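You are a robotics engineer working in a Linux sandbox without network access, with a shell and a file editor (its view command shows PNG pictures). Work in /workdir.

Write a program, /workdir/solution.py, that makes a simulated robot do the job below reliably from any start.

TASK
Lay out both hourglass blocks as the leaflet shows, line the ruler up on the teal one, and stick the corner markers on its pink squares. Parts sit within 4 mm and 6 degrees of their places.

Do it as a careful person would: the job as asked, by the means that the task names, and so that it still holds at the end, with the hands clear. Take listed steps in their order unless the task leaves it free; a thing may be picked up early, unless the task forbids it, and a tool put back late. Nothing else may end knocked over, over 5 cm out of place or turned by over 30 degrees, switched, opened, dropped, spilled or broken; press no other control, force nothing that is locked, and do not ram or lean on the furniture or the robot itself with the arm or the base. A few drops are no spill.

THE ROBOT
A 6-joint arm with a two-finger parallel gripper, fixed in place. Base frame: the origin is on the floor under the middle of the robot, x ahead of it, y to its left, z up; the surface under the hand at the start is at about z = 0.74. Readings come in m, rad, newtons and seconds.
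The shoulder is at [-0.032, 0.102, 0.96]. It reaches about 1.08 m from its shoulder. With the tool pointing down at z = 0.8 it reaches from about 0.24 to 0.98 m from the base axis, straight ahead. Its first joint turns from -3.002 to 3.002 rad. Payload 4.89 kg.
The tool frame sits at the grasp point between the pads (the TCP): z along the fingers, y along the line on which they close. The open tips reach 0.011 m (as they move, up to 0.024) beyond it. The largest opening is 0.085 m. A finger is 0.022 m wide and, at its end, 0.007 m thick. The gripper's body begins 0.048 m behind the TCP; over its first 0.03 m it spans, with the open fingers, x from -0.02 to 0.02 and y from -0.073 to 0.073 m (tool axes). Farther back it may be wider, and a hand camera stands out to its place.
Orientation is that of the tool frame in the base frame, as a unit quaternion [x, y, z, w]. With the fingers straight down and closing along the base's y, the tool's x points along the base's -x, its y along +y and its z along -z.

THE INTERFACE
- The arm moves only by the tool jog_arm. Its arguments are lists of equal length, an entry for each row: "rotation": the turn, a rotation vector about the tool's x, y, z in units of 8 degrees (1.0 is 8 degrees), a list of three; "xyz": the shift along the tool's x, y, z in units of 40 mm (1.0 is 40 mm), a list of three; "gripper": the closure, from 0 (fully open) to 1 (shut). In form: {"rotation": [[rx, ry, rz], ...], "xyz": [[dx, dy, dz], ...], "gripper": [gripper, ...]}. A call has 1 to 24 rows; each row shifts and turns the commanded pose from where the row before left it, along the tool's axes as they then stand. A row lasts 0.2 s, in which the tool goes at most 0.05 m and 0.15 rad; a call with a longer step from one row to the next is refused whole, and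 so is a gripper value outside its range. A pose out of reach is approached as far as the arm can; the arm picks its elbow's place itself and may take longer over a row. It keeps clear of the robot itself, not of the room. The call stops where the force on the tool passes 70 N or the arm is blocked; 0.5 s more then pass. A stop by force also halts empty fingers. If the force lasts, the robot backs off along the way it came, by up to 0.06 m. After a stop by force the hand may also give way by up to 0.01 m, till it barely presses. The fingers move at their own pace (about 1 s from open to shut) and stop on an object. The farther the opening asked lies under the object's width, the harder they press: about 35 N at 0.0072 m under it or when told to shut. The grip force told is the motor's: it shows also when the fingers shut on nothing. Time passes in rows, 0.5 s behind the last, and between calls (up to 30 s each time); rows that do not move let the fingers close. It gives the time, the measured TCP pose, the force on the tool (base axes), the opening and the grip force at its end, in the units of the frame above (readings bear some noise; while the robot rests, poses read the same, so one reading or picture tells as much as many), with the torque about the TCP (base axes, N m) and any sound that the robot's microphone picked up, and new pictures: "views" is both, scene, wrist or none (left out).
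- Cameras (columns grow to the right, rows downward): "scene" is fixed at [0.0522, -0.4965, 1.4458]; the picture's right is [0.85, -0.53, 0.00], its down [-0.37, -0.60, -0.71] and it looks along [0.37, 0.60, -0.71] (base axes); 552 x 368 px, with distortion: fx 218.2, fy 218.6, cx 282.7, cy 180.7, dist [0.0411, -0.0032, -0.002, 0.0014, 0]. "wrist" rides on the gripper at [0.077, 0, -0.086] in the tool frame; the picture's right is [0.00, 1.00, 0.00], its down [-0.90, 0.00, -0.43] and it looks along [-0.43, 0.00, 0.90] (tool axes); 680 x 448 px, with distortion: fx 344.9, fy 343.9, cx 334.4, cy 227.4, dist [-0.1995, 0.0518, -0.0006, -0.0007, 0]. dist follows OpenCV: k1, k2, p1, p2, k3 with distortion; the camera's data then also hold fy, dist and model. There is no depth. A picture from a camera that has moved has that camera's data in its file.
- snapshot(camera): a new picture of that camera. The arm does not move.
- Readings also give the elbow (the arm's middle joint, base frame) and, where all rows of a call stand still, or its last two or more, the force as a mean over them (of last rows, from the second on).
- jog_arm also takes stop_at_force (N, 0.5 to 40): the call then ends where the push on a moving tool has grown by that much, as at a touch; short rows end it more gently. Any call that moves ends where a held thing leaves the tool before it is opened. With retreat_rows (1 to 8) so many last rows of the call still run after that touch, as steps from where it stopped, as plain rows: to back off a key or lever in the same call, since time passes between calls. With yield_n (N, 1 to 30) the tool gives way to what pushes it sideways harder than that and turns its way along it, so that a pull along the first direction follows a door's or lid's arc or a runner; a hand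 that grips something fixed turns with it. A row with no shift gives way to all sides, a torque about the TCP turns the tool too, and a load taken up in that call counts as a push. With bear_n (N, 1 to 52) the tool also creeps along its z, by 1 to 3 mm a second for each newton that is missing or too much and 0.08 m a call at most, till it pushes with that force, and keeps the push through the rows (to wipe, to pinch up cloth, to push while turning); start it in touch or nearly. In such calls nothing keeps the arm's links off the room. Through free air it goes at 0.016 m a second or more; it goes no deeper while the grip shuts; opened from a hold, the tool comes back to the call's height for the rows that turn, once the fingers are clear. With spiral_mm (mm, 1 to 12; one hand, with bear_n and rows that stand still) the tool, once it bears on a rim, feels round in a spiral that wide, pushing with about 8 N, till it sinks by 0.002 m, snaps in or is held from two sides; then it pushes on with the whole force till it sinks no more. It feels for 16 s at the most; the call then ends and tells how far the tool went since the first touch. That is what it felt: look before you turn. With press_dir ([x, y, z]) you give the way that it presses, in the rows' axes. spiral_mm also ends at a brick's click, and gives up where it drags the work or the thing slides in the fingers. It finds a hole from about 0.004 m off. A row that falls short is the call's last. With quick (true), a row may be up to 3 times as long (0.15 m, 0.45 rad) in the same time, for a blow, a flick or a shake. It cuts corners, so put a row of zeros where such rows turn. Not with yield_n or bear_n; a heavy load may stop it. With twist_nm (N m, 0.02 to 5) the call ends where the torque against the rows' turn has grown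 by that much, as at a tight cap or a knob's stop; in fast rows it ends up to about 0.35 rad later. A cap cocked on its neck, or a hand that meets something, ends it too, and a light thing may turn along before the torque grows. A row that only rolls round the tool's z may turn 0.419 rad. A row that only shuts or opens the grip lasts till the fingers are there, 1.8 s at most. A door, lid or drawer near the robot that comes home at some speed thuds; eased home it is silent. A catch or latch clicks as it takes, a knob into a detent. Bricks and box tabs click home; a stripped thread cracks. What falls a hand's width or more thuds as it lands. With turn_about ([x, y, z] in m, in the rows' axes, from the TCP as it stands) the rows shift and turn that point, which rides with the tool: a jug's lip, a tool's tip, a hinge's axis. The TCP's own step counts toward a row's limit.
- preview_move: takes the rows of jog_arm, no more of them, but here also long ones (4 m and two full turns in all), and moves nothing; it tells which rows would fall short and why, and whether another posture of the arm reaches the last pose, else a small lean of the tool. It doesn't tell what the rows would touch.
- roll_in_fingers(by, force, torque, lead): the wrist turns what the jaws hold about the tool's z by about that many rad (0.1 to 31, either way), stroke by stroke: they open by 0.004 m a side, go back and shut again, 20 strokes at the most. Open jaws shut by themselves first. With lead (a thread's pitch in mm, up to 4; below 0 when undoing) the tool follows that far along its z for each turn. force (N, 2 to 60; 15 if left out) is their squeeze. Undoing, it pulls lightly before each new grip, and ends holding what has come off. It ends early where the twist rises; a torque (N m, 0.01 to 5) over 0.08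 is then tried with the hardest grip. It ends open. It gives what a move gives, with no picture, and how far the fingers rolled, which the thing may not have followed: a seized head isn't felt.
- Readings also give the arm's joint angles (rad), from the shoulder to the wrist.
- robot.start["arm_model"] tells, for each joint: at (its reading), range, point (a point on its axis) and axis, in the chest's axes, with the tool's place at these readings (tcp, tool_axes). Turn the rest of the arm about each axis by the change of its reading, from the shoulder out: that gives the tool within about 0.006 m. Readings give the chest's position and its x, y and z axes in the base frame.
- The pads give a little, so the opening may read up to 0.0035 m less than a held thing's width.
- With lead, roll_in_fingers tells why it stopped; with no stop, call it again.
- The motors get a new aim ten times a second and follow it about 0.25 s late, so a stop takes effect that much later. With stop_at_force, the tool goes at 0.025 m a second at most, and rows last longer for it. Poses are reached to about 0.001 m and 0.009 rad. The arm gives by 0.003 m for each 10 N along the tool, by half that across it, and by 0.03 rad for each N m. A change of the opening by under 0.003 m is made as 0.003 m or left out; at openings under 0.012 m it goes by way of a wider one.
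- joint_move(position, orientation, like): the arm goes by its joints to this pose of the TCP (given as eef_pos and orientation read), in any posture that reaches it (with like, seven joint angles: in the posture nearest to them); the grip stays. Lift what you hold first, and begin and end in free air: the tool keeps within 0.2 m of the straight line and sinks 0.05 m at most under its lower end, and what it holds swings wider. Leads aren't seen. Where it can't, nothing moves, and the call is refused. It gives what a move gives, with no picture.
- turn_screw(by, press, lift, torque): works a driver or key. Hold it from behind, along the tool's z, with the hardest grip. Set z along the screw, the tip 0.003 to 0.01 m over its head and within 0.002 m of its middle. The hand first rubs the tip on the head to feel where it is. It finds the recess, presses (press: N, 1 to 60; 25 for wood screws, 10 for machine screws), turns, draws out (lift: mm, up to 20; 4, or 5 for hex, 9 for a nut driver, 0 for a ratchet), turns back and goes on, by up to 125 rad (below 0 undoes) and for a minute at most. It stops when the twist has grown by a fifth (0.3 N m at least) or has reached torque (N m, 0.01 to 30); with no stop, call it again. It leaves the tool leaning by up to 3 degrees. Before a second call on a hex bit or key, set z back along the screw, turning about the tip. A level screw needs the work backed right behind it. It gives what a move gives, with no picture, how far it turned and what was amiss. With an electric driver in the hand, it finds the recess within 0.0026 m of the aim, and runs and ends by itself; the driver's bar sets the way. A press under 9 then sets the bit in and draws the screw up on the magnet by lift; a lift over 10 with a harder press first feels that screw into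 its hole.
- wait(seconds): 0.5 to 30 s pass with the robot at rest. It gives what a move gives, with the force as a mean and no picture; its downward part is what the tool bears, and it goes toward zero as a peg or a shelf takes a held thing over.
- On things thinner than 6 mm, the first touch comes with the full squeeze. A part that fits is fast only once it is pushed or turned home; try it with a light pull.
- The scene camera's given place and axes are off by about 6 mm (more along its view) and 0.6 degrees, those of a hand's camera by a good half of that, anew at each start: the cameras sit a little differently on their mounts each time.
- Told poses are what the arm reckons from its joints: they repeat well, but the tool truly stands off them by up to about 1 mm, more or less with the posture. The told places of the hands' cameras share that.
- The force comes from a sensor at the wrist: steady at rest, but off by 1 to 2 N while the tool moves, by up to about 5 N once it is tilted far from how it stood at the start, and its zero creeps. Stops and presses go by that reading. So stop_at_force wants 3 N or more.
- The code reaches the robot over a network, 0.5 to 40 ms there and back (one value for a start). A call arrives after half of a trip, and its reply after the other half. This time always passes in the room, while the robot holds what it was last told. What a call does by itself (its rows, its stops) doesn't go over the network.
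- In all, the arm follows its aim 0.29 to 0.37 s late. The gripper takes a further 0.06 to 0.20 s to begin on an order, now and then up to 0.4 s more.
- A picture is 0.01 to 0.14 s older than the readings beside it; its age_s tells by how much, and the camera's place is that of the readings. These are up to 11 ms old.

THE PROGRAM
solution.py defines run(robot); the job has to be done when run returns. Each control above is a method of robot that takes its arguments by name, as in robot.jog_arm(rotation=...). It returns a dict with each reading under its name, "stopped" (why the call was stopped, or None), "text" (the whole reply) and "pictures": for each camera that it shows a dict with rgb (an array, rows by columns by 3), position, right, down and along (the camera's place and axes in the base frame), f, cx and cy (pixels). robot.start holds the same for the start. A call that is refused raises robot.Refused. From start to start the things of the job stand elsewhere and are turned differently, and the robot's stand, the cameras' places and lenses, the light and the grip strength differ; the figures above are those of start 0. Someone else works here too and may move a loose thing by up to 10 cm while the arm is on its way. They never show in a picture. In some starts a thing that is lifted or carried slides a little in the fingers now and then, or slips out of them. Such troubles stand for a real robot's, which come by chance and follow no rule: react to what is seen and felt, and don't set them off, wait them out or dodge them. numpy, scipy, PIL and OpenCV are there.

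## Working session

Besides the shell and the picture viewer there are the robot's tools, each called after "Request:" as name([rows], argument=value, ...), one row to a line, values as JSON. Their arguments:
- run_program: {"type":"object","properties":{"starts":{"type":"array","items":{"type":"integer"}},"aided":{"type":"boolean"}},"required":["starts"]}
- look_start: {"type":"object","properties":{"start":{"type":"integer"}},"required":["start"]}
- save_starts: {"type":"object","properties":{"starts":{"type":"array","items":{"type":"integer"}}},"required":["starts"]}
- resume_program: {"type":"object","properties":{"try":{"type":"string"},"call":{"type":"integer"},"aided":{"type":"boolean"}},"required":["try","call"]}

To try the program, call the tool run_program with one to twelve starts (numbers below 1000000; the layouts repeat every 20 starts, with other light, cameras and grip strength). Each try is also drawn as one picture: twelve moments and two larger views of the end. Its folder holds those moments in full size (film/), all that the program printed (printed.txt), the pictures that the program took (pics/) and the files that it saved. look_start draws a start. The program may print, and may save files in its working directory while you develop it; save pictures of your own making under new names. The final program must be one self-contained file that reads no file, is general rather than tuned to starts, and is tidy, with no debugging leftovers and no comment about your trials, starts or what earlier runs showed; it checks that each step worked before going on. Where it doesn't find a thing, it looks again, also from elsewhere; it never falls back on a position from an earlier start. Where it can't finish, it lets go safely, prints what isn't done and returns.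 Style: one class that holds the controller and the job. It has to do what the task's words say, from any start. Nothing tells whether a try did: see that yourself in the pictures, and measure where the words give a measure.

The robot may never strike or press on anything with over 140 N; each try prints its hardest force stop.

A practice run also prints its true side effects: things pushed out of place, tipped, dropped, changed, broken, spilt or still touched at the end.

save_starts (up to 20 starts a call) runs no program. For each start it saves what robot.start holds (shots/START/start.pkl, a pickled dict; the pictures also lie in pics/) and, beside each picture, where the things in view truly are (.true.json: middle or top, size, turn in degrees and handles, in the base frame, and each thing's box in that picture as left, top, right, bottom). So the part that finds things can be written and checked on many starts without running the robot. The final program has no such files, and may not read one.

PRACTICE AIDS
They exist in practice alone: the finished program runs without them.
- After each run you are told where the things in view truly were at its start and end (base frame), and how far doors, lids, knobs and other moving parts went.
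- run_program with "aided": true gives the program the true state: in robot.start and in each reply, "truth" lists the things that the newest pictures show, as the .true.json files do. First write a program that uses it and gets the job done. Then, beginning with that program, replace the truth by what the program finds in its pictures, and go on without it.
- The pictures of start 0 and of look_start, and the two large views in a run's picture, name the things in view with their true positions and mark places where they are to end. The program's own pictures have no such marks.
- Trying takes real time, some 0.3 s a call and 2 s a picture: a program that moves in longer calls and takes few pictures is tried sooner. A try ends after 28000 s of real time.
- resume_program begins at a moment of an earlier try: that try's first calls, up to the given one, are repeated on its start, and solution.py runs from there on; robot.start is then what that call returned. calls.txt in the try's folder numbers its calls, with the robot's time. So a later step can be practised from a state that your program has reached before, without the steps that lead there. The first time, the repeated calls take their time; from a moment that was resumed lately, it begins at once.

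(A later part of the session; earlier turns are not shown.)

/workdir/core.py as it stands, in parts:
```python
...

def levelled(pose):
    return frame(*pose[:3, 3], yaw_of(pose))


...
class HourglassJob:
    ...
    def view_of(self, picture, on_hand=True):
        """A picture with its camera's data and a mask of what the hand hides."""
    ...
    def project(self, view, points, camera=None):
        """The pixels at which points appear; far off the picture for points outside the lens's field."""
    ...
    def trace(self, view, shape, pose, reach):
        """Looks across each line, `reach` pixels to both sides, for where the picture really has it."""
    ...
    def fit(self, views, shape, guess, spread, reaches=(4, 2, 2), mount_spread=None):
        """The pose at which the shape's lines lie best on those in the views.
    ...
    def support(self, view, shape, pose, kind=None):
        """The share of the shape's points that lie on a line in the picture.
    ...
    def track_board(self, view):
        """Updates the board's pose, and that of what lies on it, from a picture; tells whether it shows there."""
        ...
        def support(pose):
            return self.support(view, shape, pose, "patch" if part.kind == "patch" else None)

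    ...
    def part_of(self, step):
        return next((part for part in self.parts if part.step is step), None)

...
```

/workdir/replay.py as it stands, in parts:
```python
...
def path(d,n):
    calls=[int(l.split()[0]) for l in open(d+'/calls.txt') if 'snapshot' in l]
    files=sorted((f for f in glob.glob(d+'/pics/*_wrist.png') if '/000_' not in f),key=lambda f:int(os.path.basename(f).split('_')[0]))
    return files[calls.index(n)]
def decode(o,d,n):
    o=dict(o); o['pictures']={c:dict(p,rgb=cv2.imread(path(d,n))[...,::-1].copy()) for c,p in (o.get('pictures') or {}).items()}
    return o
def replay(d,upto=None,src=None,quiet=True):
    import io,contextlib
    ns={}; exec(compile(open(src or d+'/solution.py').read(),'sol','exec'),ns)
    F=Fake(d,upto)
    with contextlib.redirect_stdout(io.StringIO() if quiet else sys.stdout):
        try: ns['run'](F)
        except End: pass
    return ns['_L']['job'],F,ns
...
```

Request:
run_program(starts=[0,1,2,3], aided=true)

```text
start 0: the program ran to its end; ended at 637 s after 454 calls; force stops 0; side effects: none; picture: runs/009_start0/film.png
truly, at the start (base frame, m): gridded layout board middle [0.573, 0.322, 0.756], turned -45.0 degrees; white triangle patch middle [0.43, 0.494, 0.752], turned 45.0 degrees; navy triangle patch middle [0.169, 0.478, 0.752], turned 117.0 degrees; white triangle patch middle [0.731, -0.08, 0.752], turned 57.0 degrees; navy triangle patch middle [0.395, 0.21, 0.752], turned -69.0 degrees; teal triangle patch middle [0.364, 0.56, 0.752], turned 45.0 degrees; white triangle patch middle [0.653, 0.038, 0.752], turned -152.0 degrees; teal triangle patch middle [0.31, 0.36, 0.752], turned 104.0 degrees; white triangle patch middle [0.506, 0.134, 0.752],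 turned -108.0 degrees; knobbed square ruler middle [0.834, 0.111, 0.761], turned 76.0 degrees; white corner marker middle [0.35, 0.462, 0.752], turned 117.0 degrees; white corner marker middle [0.377, 0.658, 0.752], turned -144.0 degrees; white corner marker middle [0.28, 0.632, 0.749], turned -45.0 degrees; brown project board middle [0.535, 0.283, 0.744], turned -45.0 degrees; hourglass blocks leaflet middle [0.735, 0.512, 0.873], turned -45.0 degrees
truly, at the end (base frame, m): gridded layout board middle [0.573, 0.322, 0.756], turned -45.0 degrees; white triangle patch middle [0.538, 0.418, 0.764], turned -45.0 degrees; navy triangle patch middle [0.537, 0.377, 0.764], turned -135.0 degrees; white triangle patch middle [0.648, 0.267, 0.764], turned -135.0 degrees; navy triangle patch middle [0.496, 0.418, 0.764], turned 45.0 degrees; teal triangle patch middle [0.606, 0.267, 0.764], turned 135.0 degrees; white triangle patch middle [0.496, 0.376, 0.764], turned 135.0 degrees; teal triangle patch middle [0.647, 0.308, 0.764], turned -45.0 degrees; white triangle patch middle [0.606, 0.309, 0.764], turned 45.0 degrees; knobbed square ruler middle [0.626, 0.261, 0.781], turned -45.0 degrees; white corner marker middle [0.35, 0.462, 0.752], turned 117.0 degrees; white corner marker middle [0.377, 0.658, 0.752], turned -144.0 degrees; white corner marker middle [0.28, 0.632, 0.749], turned -45.0 degrees; brown project board middle [0.535, 0.283, 0.744], turned -45.0 degrees; hourglass blocks leaflet middle [0.735, 0.512, 0.873], turned -45.0 degrees
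6,-0.1 6:0.3,0.9,0.1 7:-0.1,0.5,0.4 8:0.0,1.7,0.4 B(573.7 322.4 760.1 y-45.3 t0.0)
 410 #301 sight pink ruler (627.6 261.5 768.8 y-44.9 t0.1)
 421 #308 pick True (627.6 261.3 768.1 y-44.9 t0.0) w 21.6 in hand (-0.3 12.9 -36.2 y-45.0 t0.3)
 422 #310 see_held True (0.2 11.2 -35.3 y-45.0 t0.5) sup 0.90
 422 #310 board_in BOARD SEARCH none
 425 #313 board_in BOARD SEARCH none
 426 #316 board_in BOARD SEARCH none
 428 #319 find_board_again AGAIN True
 441 #324 put_down dz 0.9
 443 #327 measure MISSING the teal back patch of block 2
 443 #327 inspect 4:-0.4,0.3,-0.2 6:0.4,0.4,-0.0 7:-0.1,0.2,0.1 8:-0.3,-0.0,-0.2 B(573.7 322.7 760.1 y-45.2 t0.0)
 456 #336 survey t-p[64, 45] w-m[-256, -59] w-m[33, 5]
 461 #339 sight teal patch GONE
 461 #339 pick FAILED (650.7 308.4 751.0 y-45.8 t11.1) w 70.8
 475 #348 survey t-p[55, 47] w-m[-257, -59] w-m[68, 17] w-m[-378, 100]
 480 #351 sight teal patch GONE
 480 #351 pick FAILED (645.6 315.9 750.9 y-45.4 t6.7) w 70.8
 493 #360 survey t-p[64, 45] w-m[-257, -59] w-m[113, -8] w-m[-379, 100]
 498 #363 sight teal patch GONE
 498 #363 pick FAILED (650.1 308.0 754.1 y-45.8 t11.7) w 70.8
 512 #372 survey t-p[54, 47] w-m[-257, -59] w-m[33, 5] w-m[-379, 99]
 517 #375 sight teal patch GONE
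 517 #375 pick FAILED (645.6 316.5 752.3 y-44.9 t2.7) w 70.8
 519 #378 sight teal patch GONE
 519 #378 pick FAILED (647.6 307.9 755.6 y-45.2 t3.6) w 70.8
 532 #387 survey t-p[54, 48] w-m[-257, -60] w-m[-378, 99]
 538 #390 sight teal patch GONE
 538 #390 pick FAILED (645.3 317.5 750.6 y-45.2 t3.8) w 70.8
 551 #399 survey t-p[64, 44] w-m[-257, -59] w-m[-378, 100]
 557 #402 sight teal patch GONE
 557 #402 pick FAILED (650.0 307.9 753.9 y-45.7 t11.9) w 70.8
 570 #411 survey t-p[54, 47] w-m[-257, -59] w-m[-378, 99]
 576 #414 sight teal patch GONE
 576 #414 pick FAILED (645.3 317.0 750.3 y-45.7 t5.4) w 70.8
 578 #417 sight teal patch GONE
 578 #417 pick FAILED (647.5 307.9 755.6 y-45.1 t3.1) w 70.8
 591 #426 survey t-p[53, 47] w-m[-256, -59] w-m[-378, 100]
 596 #429 sight teal patch GONE
 596 #429 pick FAILED (645.0 317.3 750.3 y-45.6 t3.8) w 70.8
 610 #438 survey t-p[63, 45] w-m[-257, -59] w-m[-378, 99]
 615 #441 sight teal patch GONE
 615 #441 pick FAILED (650.1 308.2 754.8 y-45.7 t12.1) w 70.8
 629 #450 survey t-p[54, 47] w-m[-257, -59] w-m[-378, 99]
 634 #453 sight teal patch GONE
 634 #453 pick FAILED (645.3 316.7 751.6 y-45.1 t4.4) w 70.8
Not done: the teal back patch of block 2, corner marker 1, corner marker 2, corner marker 3.
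cpu 94 s, pictures 106

start 1: the program ran to its end; ended at 454 s after 331 calls; force stops 0; side effects: none; picture: runs/009_start1/film.png
truly, at the start (base frame, m): gridded layout board middle [0.498, 0.254, 0.756], turned -46.0 degrees; white triangle patch middle [0.354, 0.441, 0.752], turned 59.0 degrees; navy triangle patch middle [0.176, 0.406, 0.752], turned -136.0 degrees; white triangle patch middle [0.678, -0.131, 0.752], turned -44.0 degrees; navy triangle patch middle [0.308, 0.237, 0.752], turned -58.0 degrees; teal triangle patch middle [0.292, 0.495, 0.752], turned 44.0 degrees; white triangle patch middle [0.558, -0.042, 0.752], turned -125.0 degrees; teal triangle patch middle [0.241, 0.339, 0.752], turned -136.0 degrees; white triangle patch middle [0.387, 0.099, 0.752], turned 114.0 degrees; knobbed square ruler middle [0.778, -0.016, 0.761], turned -44.0 degrees; white corner marker middle [0.216, 0.237, 0.751], turned -176.0 degrees; white corner marker middle [0.079, 0.427, 0.752], turned 131.0 degrees; hourglass blocks leaflet middle [0.645, 0.461, 0.873], turned -54.0 degrees; brown project board middle [0.459, 0.216, 0.744], turned -46.0 degrees
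truly, at the end (base frame, m): gridded layout board middle [0.499, 0.254, 0.756], turned -46.0 degrees; white triangle patch middle [0.464, 0.351, 0.764], turned -46.0 degrees; navy triangle patch middle [0.463, 0.308, 0.764], turned -136.0 degrees; white triangle patch middle [0.408, 0.294, 0.78], turned 134.0 degrees; navy triangle patch middle [0.423, 0.351, 0.764], turned 44.0 degrees; teal triangle patch middle [0.292, 0.495, 0.752], turned 44.0 degrees; white triangle patch middle [0.417, 0.296, 0.772], turned 133.0 degrees; teal triangle patch middle [0.241, 0.339, 0.752], turned -136.0 degrees; white triangle patch middle [0.411, 0.294, 0.764], turned 134.0 degrees; knobbed square ruler middle [0.778, -0.016, 0.761], turned -44.0 degrees; white corner marker middle [0.216, 0.237, 0.751], turned -176.0 degrees; white corner marker middle [0.079, 0.427, 0.752], turned 131.0 degrees; white corner marker middle [0.243, 0.578, 0.752], turned -128.0 degrees; brown project board middle [0.459, 0.216, 0.744], turned -46.0 degrees; hourglass blocks leaflet middle [0.645, 0.461, 0.873], turned -54.0 degrees
-182] w-m[-411, 43] w-m[-186, -215]
 286 #213 sight white patch GONE
 286 #213 pick FAILED (415.0 287.8 756.1 y133.6 t13.2) w 71.3
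 288 #216 sight white patch (406.7 294.1 777.9 y134.0 t1.0)
 292 #219 pick FAILED (406.7 294.1 777.9 y134.0 t1.0) w 71.3
 295 #222 sight white patch (406.6 294.1 778.0 y134.0 t0.9)
 307 #231 pick True (406.3 294.3 776.4 y134.1 t0.6) w 55.2 in hand (0.3 -0.0 -22.4 y179.7 t0.4)
 308 #233 see_held True (0.2 -0.1 -22.8 y179.7 t0.1) sup 1.00
 318 #240 put_down dz 11.7
 322 #243 measure MISSING the white front patch of block 1
 322 #243 inspect 0:-0.0,-0.1,-0.1 1:-1.1,0.0,-0.5 2:-0.7,1.3,-0.2 B(498.2 254.5 760.3 y-46.1 t0.0)
 325 #246 sight white patch GONE
 325 #246 pick FAILED (799.6 50.9 745.3 y87.6 t10.6) w 71.3
 340 #255 survey t-p[-240, -127] w-p[-79, -35] w-p[355, 76] p-r[389, 13] t-p[-317, 19] w-m[-417, -182] w-m[-411, 43] w-m[-186, -216]
 344 #258 sight white patch GONE
 344 #258 pick FAILED (418.5 286.9 756.1 y133.0 t11.2) w 71.3
 346 #261 sight white patch (408.0 294.2 778.5 y133.9 t2.3)
 359 #270 pick True (408.4 294.4 776.5 y133.7 t1.0) w 55.2 in hand (-0.6 0.3 -22.5 y-179.9 t0.1)
 360 #272 see_held True (-0.3 -0.1 -22.8 y-179.9 t0.8) sup 1.00
 368 #279 put_down dz 11.8
 372 #282 measure MISSING the white front patch of block 1
 372 #282 inspect 0:-0.0,-0.1,-0.1 1:-1.1,0.0,-0.4 2:-0.6,1.5,-0.1 B(498.3 254.4 760.3 y-46.1 t0.0)
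 381 #288 slide [-0.7 -1.5]
 383 #291 inspect 0:-0.0,0.1,-0.0 1:-1.0,0.0,-0.5 2:0.4,-1.9,-0.2 B(498.3 254.5 760.3 y-46.1 t0.0)
 387 #294 sight white patch GONE
 387 #294 pick FAILED (799.5 51.1 745.2 y87.4 t10.6) w 71.3
 401 #303 survey t-p[-240, -127] w-p[355, 76] p-r[389, 14] t-p[-317, 20] w-m[-417, -182] w-m[-411, 43] w-m[-186, -216]
 408 #306 sight white patch GONE
 408 #306 pick FAILED (799.4 51.1 745.4 y87.5 t11.0) w 71.3
 422 #315 survey t-p[-240, -127] w-p[356, 76] p-r[390, 13] t-p[-316, 20] w-m[-417, -182] w-m[-411, 43] w-m[-186, -216]
 429 #318 sight white patch GONE
 429 #318 pick FAILED (799.4 50.8 745.5 y87.3 t11.0) w 71.3
 443 #327 survey t-p[-240, -127] w-p[355, 76] p-r[390, 13] t-p[-317, 19] w-m[-417, -182] w-m[-411, 43] w-m[-186, -216]
 450 #330 sight white patch GONE
 450 #330 pick FAILED (799.2 50.8 745.4 y87.5 t10.5) w 71.3
Not done: the white front patch of block 1, the white left patch of block 2, the teal back patch of block 2, the white right patch of block 2, the teal front patch of block 2, the ruler, corner marker 1, corner marker 2, corner marker 3.
cpu 49 s, pictures 73

start 2: the program ran to its end; ended at 566 s after 460 calls; force stops 0; side effects: none; picture: runs/009_start2/film.png
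truly, at the start (base frame, m): gridded layout board middle [0.636, 0.26, 0.756], turned -44.0 degrees; white triangle patch middle [0.49, 0.43, 0.752], turned 46.0 degrees; navy triangle patch middle [0.37, 0.462, 0.752], turned -136.0 degrees; white triangle patch middle [0.815, -0.12, 0.752], turned 76.0 degrees; navy triangle patch middle [0.461, 0.161, 0.752], turned -151.0 degrees; teal triangle patch middle [0.414, 0.578, 0.752], turned 121.0 degrees; white triangle patch middle [0.681, -0.026, 0.752], turned -158.0 degrees; teal triangle patch middle [0.378, 0.305, 0.752], turned -49.0 degrees; white triangle patch middle [0.578, 0.071, 0.752], turned 162.0 degrees; knobbed square ruler middle [0.922, 0.058, 0.761], turned 75.0 degrees; white corner marker middle [0.478, 0.514, 0.752], turned 94.0 degrees; white corner marker middle [0.204, 0.427, 0.75], turned -23.0 degrees; white corner marker middle [0.267, 0.439, 0.752], turned 63.0 degrees
truly, at the end (base frame, m): gridded layout board middle [0.636, 0.261, 0.756], turned -44.0 degrees; white triangle patch middle [0.599, 0.356, 0.764], turned -44.0 degrees; navy triangle patch middle [0.6, 0.315, 0.764], turned -134.0 degrees; white triangle patch middle [0.669, 0.248, 0.764], turned 46.0 degrees; navy triangle patch middle [0.557, 0.355, 0.764], turned 46.0 degrees; teal triangle patch middle [0.669, 0.206, 0.764], turned 136.0 degrees; white triangle patch middle [0.558, 0.314, 0.764], turned 136.0 degrees; teal triangle patch middle [0.71, 0.248, 0.764], turned -44.0 degrees; white triangle patch middle [0.71, 0.207, 0.764], turned -134.0 degrees; knobbed square ruler middle [0.691, 0.2, 0.781], turned -44.0 degrees; white corner marker middle [0.771, 0.214, 0.775], turned 46.0 degrees; white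 corner marker middle [0.608, 0.212, 0.775], turned 46.0 degrees; white corner marker middle [0.692, 0.132, 0.775], turned -44.0 degrees; brown project board middle [0.598, 0.221, 0.744], turned -44.0 degrees; hourglass blocks leaflet middle [0.785, 0.459, 0.873], turned -44.0 degrees
8 m and 0.105 rad; no clear posture 
 425 #357 sight pink ruler (921.7 58.5 748.0 y75.4 t0.2)
 431 #360 pick FAILED (921.7 58.5 748.0 y75.4 t0.2) w 38.0
   short  row 4, 5, 6 (row 4: joint 3 at its end (1 is at the shoulder); short by 0.007 m and 0.105 rad; no clear posture 
 434 #364 sight pink ruler (921.9 58.7 747.7 y75.4 t0.1)
 446 #372 pick True (922.0 58.6 747.4 y75.4 t0.0) w 21.5 in hand (-12.9 -0.0 -35.9 y45.1 t0.1)
 450 #374 see_held True (-13.1 -0.0 -35.7 y45.2 t0.4) sup 0.81
 456 #378 put_down dz 0.3
 461 #381 inspect 4:-0.2,0.3,-0.1 5:-1.2,0.0,-0.0 6:-0.5,-0.3,-0.1 7:0.1,-0.3,0.0 8:0.2,0.1,-0.0 B(635.3 261.2 759.4 y-43.9 t0.0)
   short  row 4 (row 4: joint 3 at its end (1 is at the shoulder); short by 0.05 m and 0.122 rad; no clear posture reaches
 464 #385 sight white marker GONE
 464 #385 pick FAILED (925.6 37.3 747.7 y-33.8 t0.6) w 34.7
 469 #388 sight white marker (478.6 516.0 746.4 y4.0 t14.1)
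 480 #396 pick True (477.5 514.1 747.4 y4.0 t0.0) w 18.8 in hand (-0.5 0.5 -25.7 y-89.8 t0.6)
 483 #398 see_held True (-0.3 0.5 -25.7 y0.2 t0.7) sup 1.00
 490 #403 put_down dz -0.1
 491 #406 inspect 4:-0.2,0.4,-0.1 5:-1.2,0.0,-0.0 6:-0.6,-0.3,-0.1 7:0.1,-0.2,0.0 8:0.2,0.2,0.0 9:0.2,-0.7,0.1 B(635.7 261.4 759.4 y-44.1 t0.0)
 495 #409 sight white marker (268.0 439.2 748.8 y-27.3 t9.9)
 505 #417 pick True (266.6 438.6 747.4 y-27.8 t0.0) w 19.1 in hand (-0.5 -0.3 -26.3 y-90.1 t0.1)
 509 #419 see_held True (-0.3 -0.3 -26.3 y-0.1 t0.1) sup 0.91
 509 #419 board_in BOARD SEARCH none
 513 #422 find_board_again AGAIN True
 528 #429 put_down dz 0.0
 531 #432 inspect 4:-0.3,0.3,-0.1 5:-1.2,0.0,0.1 6:-0.7,-0.3,-0.1 7:0.0,-0.2,0.1 8:0.1,0.2,0.1 9:0.1,-0.6,0.1 10:-0.1,0.6,-0.1 B(635.8 261.2 759.4 y-44.0 t0.0)
 535 #435 sight white marker (205.5 425.4 742.0 y-25.2 t26.8)
 546 #442 pick True (205.4 425.1 745.2 y-25.1 t28.0) w 18.8 in hand (-0.5 -0.7 -27.0 y0.1 t0.2)
 550 #444 see_held True (-0.0 -0.7 -27.0 y0.1 t0.3) sup 1.00
 558 #450 put_down dz -0.1
 560 #453 inspect 4:-0.3,0.5,-0.1 5:-1.2,0.3,0.0 6:-0.5,-0.1,-0.1 7:-0.0,-0.1,0.2 8:0.2,0.5,0.1 9:0.3,-0.5,-0.1 10:-0.0,0.6,0.1 11:-1.2,-0.6,-0.2 B(635.6 261.0 759.4 y-44.1 t0.0)
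 562 #456 inspect 0:-0.1,-0.0,0.2 1:-1.0,0.3,-0.1 2:-1.4,1.0,-0.1 3:-0.4,0.2,0.3 B(635.8 260.7 759.4 y-44.2 t0.0)
 564 #459 inspect 4:-0.3,0.3,-0.1 5:-1.3,0.1,0.0 6:-0.5,0.1,-0.2 7:-0.1,-0.3,0.2 8:0.1,0.3,0.1 9:0.2,-0.5,0.0 10:-0.0,0.5,-0.1 11:-1.2,-0.5,-0.3 B(635.7 261.1 759.4 y-44.0 t0.0)
All parts are in their places.
cpu 31 s, pictures 99

start 3: the program ran to its end; ended at 600 s after 449 calls; force stops 0; side effects: none; picture: runs/009_start3/film.png
truly, at the start (base frame, m): gridded layout board middle [0.68, 0.286, 0.756], turned -45.0 degrees; white triangle patch middle [0.536, 0.458, 0.752], turned 45.0 degrees; navy triangle patch middle [0.355, 0.434, 0.752], turned -135.0 degrees; white triangle patch middle [0.873, -0.096, 0.752], turned -75.0 degrees; navy triangle patch middle [0.51, 0.186, 0.752], turned -64.0 degrees; teal triangle patch middle [0.458, 0.649, 0.752], turned 110.0 degrees; white triangle patch middle [0.762, -0.023, 0.752], turned -158.0 degrees; teal triangle patch middle [0.405, 0.277, 0.752], turned 101.0 degrees; white triangle patch middle [0.625, 0.112, 0.752], turned -45.0 degrees; knobbed square ruler middle [0.976, 0.143, 0.761], turned -47.0 degrees; white corner marker middle [0.319, 0.517, 0.752], turned -32.0 degrees; white corner marker middle [0.267, 0.387, 0.748], turned -127.0 degrees; white corner marker middle [0.25, 0.422, 0.752], turned 127.0 degrees
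truly, at the end (base frame, m): gridded layout board middle [0.68, 0.287, 0.756], turned -45.0 degrees; white triangle patch middle [0.643, 0.383, 0.764], turned -45.0 degrees; navy triangle patch middle [0.644, 0.341, 0.764], turned -135.0 degrees; white triangle patch middle [0.753, 0.231, 0.764], turned -135.0 degrees; navy triangle patch middle [0.602, 0.383, 0.764], turned 45.0 degrees; teal triangle patch middle [0.712, 0.231, 0.764], turned 135.0 degrees; white triangle patch middle [0.602, 0.341, 0.764], turned 135.0 degrees; teal triangle patch middle [0.753, 0.273, 0.764], turned -45.0 degrees; white triangle patch middle [0.712, 0.274, 0.764], turned 45.0 degrees; knobbed square ruler middle [0.732, 0.226, 0.781], turned -45.0 degrees; white corner marker middle [0.731, 0.157, 0.775], turned -46.0 degrees; white corner marker middle [0.267, 0.386, 0.748], turned -128.0 degrees; white corner marker middle [0.813, 0.238, 0.775], turned 134.0 degrees; brown project board middle [0.641, 0.248, 0.744], turned -45.0 degrees; hourglass blocks leaflet middle [0.843, 0.471, 0.873], turned -40.0 degrees
5 516.8 749.4 y-32.6 t2.3)
 457 #345 pick True (319.4 516.7 747.9 y-32.7 t0.0) w 18.8 in hand (-0.1 0.4 -26.4 y-89.6 t0.1)
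 461 #347 see_held True (0.4 0.4 -26.4 y0.4 t0.2) sup 1.00
 469 #352 put_down dz -0.0
 471 #355 inspect 4:-0.7,0.5,0.0 5:-1.4,-0.4,-0.1 6:0.2,-0.4,-0.2 7:0.1,-0.2,0.4 8:-0.8,0.2,-0.2 9:0.1,-0.7,-0.5 10:-0.5,-0.9,-0.6 B(680.0 286.9 759.9 y-45.3 t0.0)
 475 #358 sight white marker (269.5 384.0 755.0 y-39.4 t20.9)
 479 #361 pick FAILED (269.5 384.0 755.0 y-39.4 t20.9) w 35.1
 483 #364 sight white marker (266.0 385.7 752.3 y-37.6 t7.5)
 488 #367 pick FAILED (266.0 385.7 752.3 y-37.6 t7.5) w 35.1
 492 #370 sight white marker GONE
 492 #370 pick FAILED (266.0 385.7 752.3 y-37.6 t7.5) w 35.1
   short  row 4 (row 4: joint 3 at its end (1 is at the shoulder); short by 0.008 m and 0.0 rad; no clear posture reaches 
 507 #380 survey w-m[118, 77] w-m[69, -62] w-m[-362, -222]
 511 #383 sight white marker (266.6 385.1 749.7 y-37.4 t1.2)
 514 #386 pick FAILED (266.6 385.1 749.7 y-37.4 t1.2) w 35.1
 516 #389 sight white marker GONE
 516 #389 pick FAILED (266.6 385.1 749.7 y-37.4 t1.2) w 35.1
 520 #392 sight white marker GONE
 520 #392 pick FAILED (684.5 192.9 748.1 y-47.6 t12.4) w 35.1
 522 #395 sight white marker GONE
 522 #395 pick FAILED (817.3 256.1 748.9 y-45.3 t13.8) w 35.1
   short  row 4 (row 4: joint 3 at its end (1 is at the shoulder); short by 0.008 m and 0.0 rad; no clear posture reaches 
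 536 #405 survey w-m[118, 77] w-m[70, -63] w-m[-362, -222]
 541 #408 sight white marker (269.3 384.3 753.0 y-39.6 t20.6)
 545 #411 pick FAILED (269.3 384.3 753.0 y-39.6 t20.6) w 35.1
 549 #414 sight white marker (266.1 385.6 752.3 y-37.6 t6.4)
 553 #417 pick FAILED (266.1 385.6 752.3 y-37.6 t6.4) w 35.1
 557 #420 sight white marker GONE
 557 #420 pick FAILED (266.1 385.6 752.3 y-37.6 t6.4) w 35.1
 561 #423 sight white marker GONE
 561 #423 pick FAILED (684.5 191.8 747.9 y-47.2 t13.6) w 34.9
 564 #426 sight white marker GONE
 564 #426 pick FAILED (817.2 256.4 748.6 y-45.0 t14.7) w 35.1
   short  row 4 (row 4: joint 3 at its end (1 is at the shoulder); short by 0.007 m and 0.0 rad; no clear posture reaches 
 578 #436 survey w-m[118, 77] w-m[101, -10] w-m[-362, -222]
 583 #439 sight white marker (269.7 383.8 753.9 y-39.4 t21.7)
 587 #442 pick FAILED (269.7 383.8 753.9 y-39.4 t21.7) w 35.1
 591 #445 sight white marker (269.4 384.2 754.3 y-39.6 t20.7)
 596 #448 pick FAILED (269.4 384.2 754.3 y-39.6 t20.7) w 35.1
Not done: corner marker 3.
cpu 40 s, pictures 95
```

```bash
cd /workdir; grep -n -E "MISSING|FAILED|GONE|SEARCH|ASIDE|LOST" runs/009_start1/printed.txt | head -5; sed -n 22,30p runs/009_start1/printed.txt | cut -c1-150; echo; grep -n -E "FAILED|GONE|SEARCH|ASIDE|LOST|MISSING" runs/009_start0/printed.txt | head -6 | cut -c1-150; python3 - <<'E'
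from replay import *
import re
t=open('runs/009_start1/printed.txt').read()
n=int(re.search(r'#(\d+) measure MISSING',t).group(1))
I=[cv2.imread(path('runs/009_start1',n)),cv2.imread(path('runs/009_start0',327)),cv2.imread(path('runs/009_start3',358)),cv2.imread(path('runs/009_start3',361))]
cv2.imwrite('tmp/a.png',np.vstack([np.hstack(I[:2]),np.hstack(I[2:])]))
E
```

```text
19: 116 #86 pick FAILED (175.2 406.6 749.7 y-135.9 t4.7) w 70.8
20: 118 #89 sight navy patch GONE
21: 118 #89 pick FAILED (175.2 406.6 749.7 y-135.9 t4.7) w 70.8
32: 174 #133 hover LOST
37: 207 #157 measure MISSING the white front patch of block 1
 120 #92 sight navy patch (221.6 439.5 749.8 y-126.3 t11.7)
 132 #101 pick True (221.6 440.0 747.9 y-126.3 t3.1) w 55.2 in hand (0.4 -0.5 -21.9 y-179.7 t0.2)
 135 #103 see_held True (0.4 1.2 -20.3 y-180.0 t2.5) sup 0.77
 143 #109 put_down dz 1.9
 144 #112 inspect 0:0.2,-0.0,-0.1 1:-1.0,-0.0,-0.5 2:19.9,-17.2,-0.2 B(497.7 254.4 760.3 y-46.0 t0.0)
 156 #118 slide [-1.5 26.3]
 158 #121 inspect 0:0.1,-0.1,-0.1 1:-1.0,0.0,-0.5 2:-1.0,1.1,-0.2 B(497.7 254.4 760.3 y-46.0 t0.0)
 161 #124 sight white patch (386.4 99.9 749.2 y113.4 t2.0)
 172 #132 pick True (386.4 100.0 748.3 y113.4 t0.0) w 55.2 in hand (-0.4 -0.1 -21.8 y179.6 t0.2)

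61: 369 #271 pick FAILED (834.0 111.1 748.8 y75.6 t0.4) w 38.1
63: 378 #277 pick FAILED (833.7 111.0 748.8 y75.6 t0.4) w 38.1
72: 422 #310 board_in BOARD SEARCH none
73: 425 #313 board_in BOARD SEARCH none
74: 426 #316 board_in BOARD SEARCH none
77: 443 #327 measure MISSING the teal back patch of block 2
```

View /workdir/tmp/a.png

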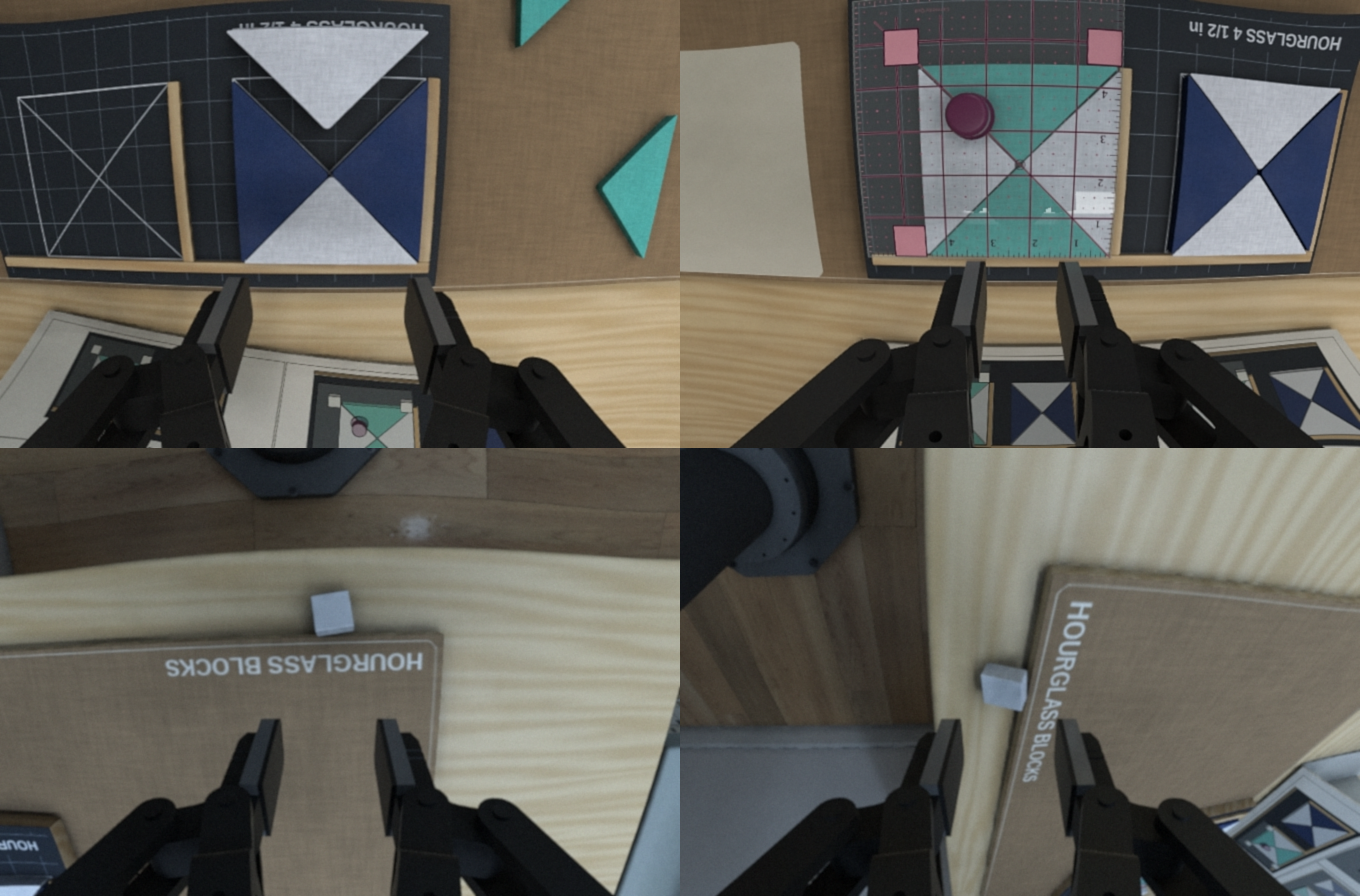

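```bash
cd /workdir; sed -n 30,38p runs/009_start1/printed.txt | cut -c1-150; cat >> replay.py <<'E'
def overlay(J,view,shape,pose,img=None,scale=3,colour=(0,255,0),reach=2):
    if img is None: img=cv2.resize(np.clip(view.rgb*1.3,0,255).astype(np.uint8)[...,::-1],None,fx=scale,fy=scale,interpolation=cv2.INTER_CUBIC)
    t=J.trace(view,shape,pose,reach)
    if t is not None:
        for p,o,n,s in zip(t.pixels,t.offset,t.normals,t.strength):
            q=p-o*n; good=abs(o)<1.2 and s>0.02
            cv2.circle(img,tuple(((q+0.5)*scale).astype(int).tolist()),1,colour if good else (0,0,255),-1)
    return img
def crop(J,view,pose,img,half,scale=3):
    c=((J.project(view,pose[:3,3])+0.5)*scale).astype(int); P=cv2.copyMakeBorder(img,*[half*2]*4,0)
    return P[c[1]+half:c[1]+3*half,c[0]+half:c[0]+3*half]
def view_at(J,F,n):
    st=next(F.log[i][2] for i in range(n-1,-1,-1) if F.log[i][0] not in('snapshot','preview_move'))
    old=J.state; J.state=st; v=J.view_of(decode(F.log[n-1][2],F.d,n)['pictures']['wrist']); J.state=old; v.truth=F.log[n-1][2].get('truth'); return v
E
python3 - <<'E'
from replay import *
np.set_printoptions(suppress=True,precision=1)
out=[]
for d,n,i in (('runs/009_start1',157,3),('runs/009_start0',327,5)):
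    J,F,ns=replay(d,n-1); v=view_at(J,F,n); p=J.part_of(J.steps[i]); sh=J.shapes['patch']
    J.track_board(v)
    pose=J.fit([v],sh,ns['levelled'](p.pose),(0.003,0.003,0,0,0,0.05)); print(p.pose[:3,3]*1000,pose[:3,3]*1000,J.support(v,sh,pose,'patch'))
    print([(t['name'],t['centre'],t['yaw'],t.get('tilt')) for t in v.truth if np.linalg.norm(np.array(t['centre'])-pose[:3,3])<0.02])
    out.append(crop(J,v,pose,overlay(J,v,sh,pose),340))
cv2.imwrite('tmp/a.png',np.hstack(out))
E
```

```text
 172 #132 pick True (386.4 100.0 748.3 y113.4 t0.0) w 55.2 in hand (-0.4 -0.1 -21.8 y179.6 t0.2)
   STOPPED 133 stopped in row 9: the held thing left the tool; the commanded pose is now the measured one [0.0, 0.2, 0.0]
 174 #133 hover LOST
 178 #136 sight white patch (557.1 -41.1 750.5 y-125.7 t2.3)
 189 #145 pick True (557.5 -41.3 748.3 y-126.0 t0.0) w 55.2 in hand (-0.7 0.0 -22.4 y-179.9 t0.3)
 194 #147 see_held True (-1.0 0.2 -25.6 y179.6 t0.5) sup 0.97
 203 #154 put_down dz 8.1
 207 #157 measure MISSING the white front patch of block 1
 207 #157 inspect 0:0.1,-0.1,-0.1 1:-1.0,-0.1,-0.5 2:-0.9,1.1,-0.2 B(497.8 254.4 760.3 y-46.1 t0.0)Traceback (most recent call last):
  File "<stdin>", line 5, in <module>
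  File "/workdir/replay.py", line 26, in replay
    F=Fake(d,upto)
  File "/workdir/replay.py", line 8, in __init__
    s.start,s.log=pickle.load(open(d+'/log.pkl','rb')); s.n=0; s.d=d; s.upto=upto or len(s.log)
                              ~~~~^^^^^^^^^^^^^^^^^^^
FileNotFoundError: [Errno 2] No such file or directory: 'runs/009_start1/log.pkl'
```

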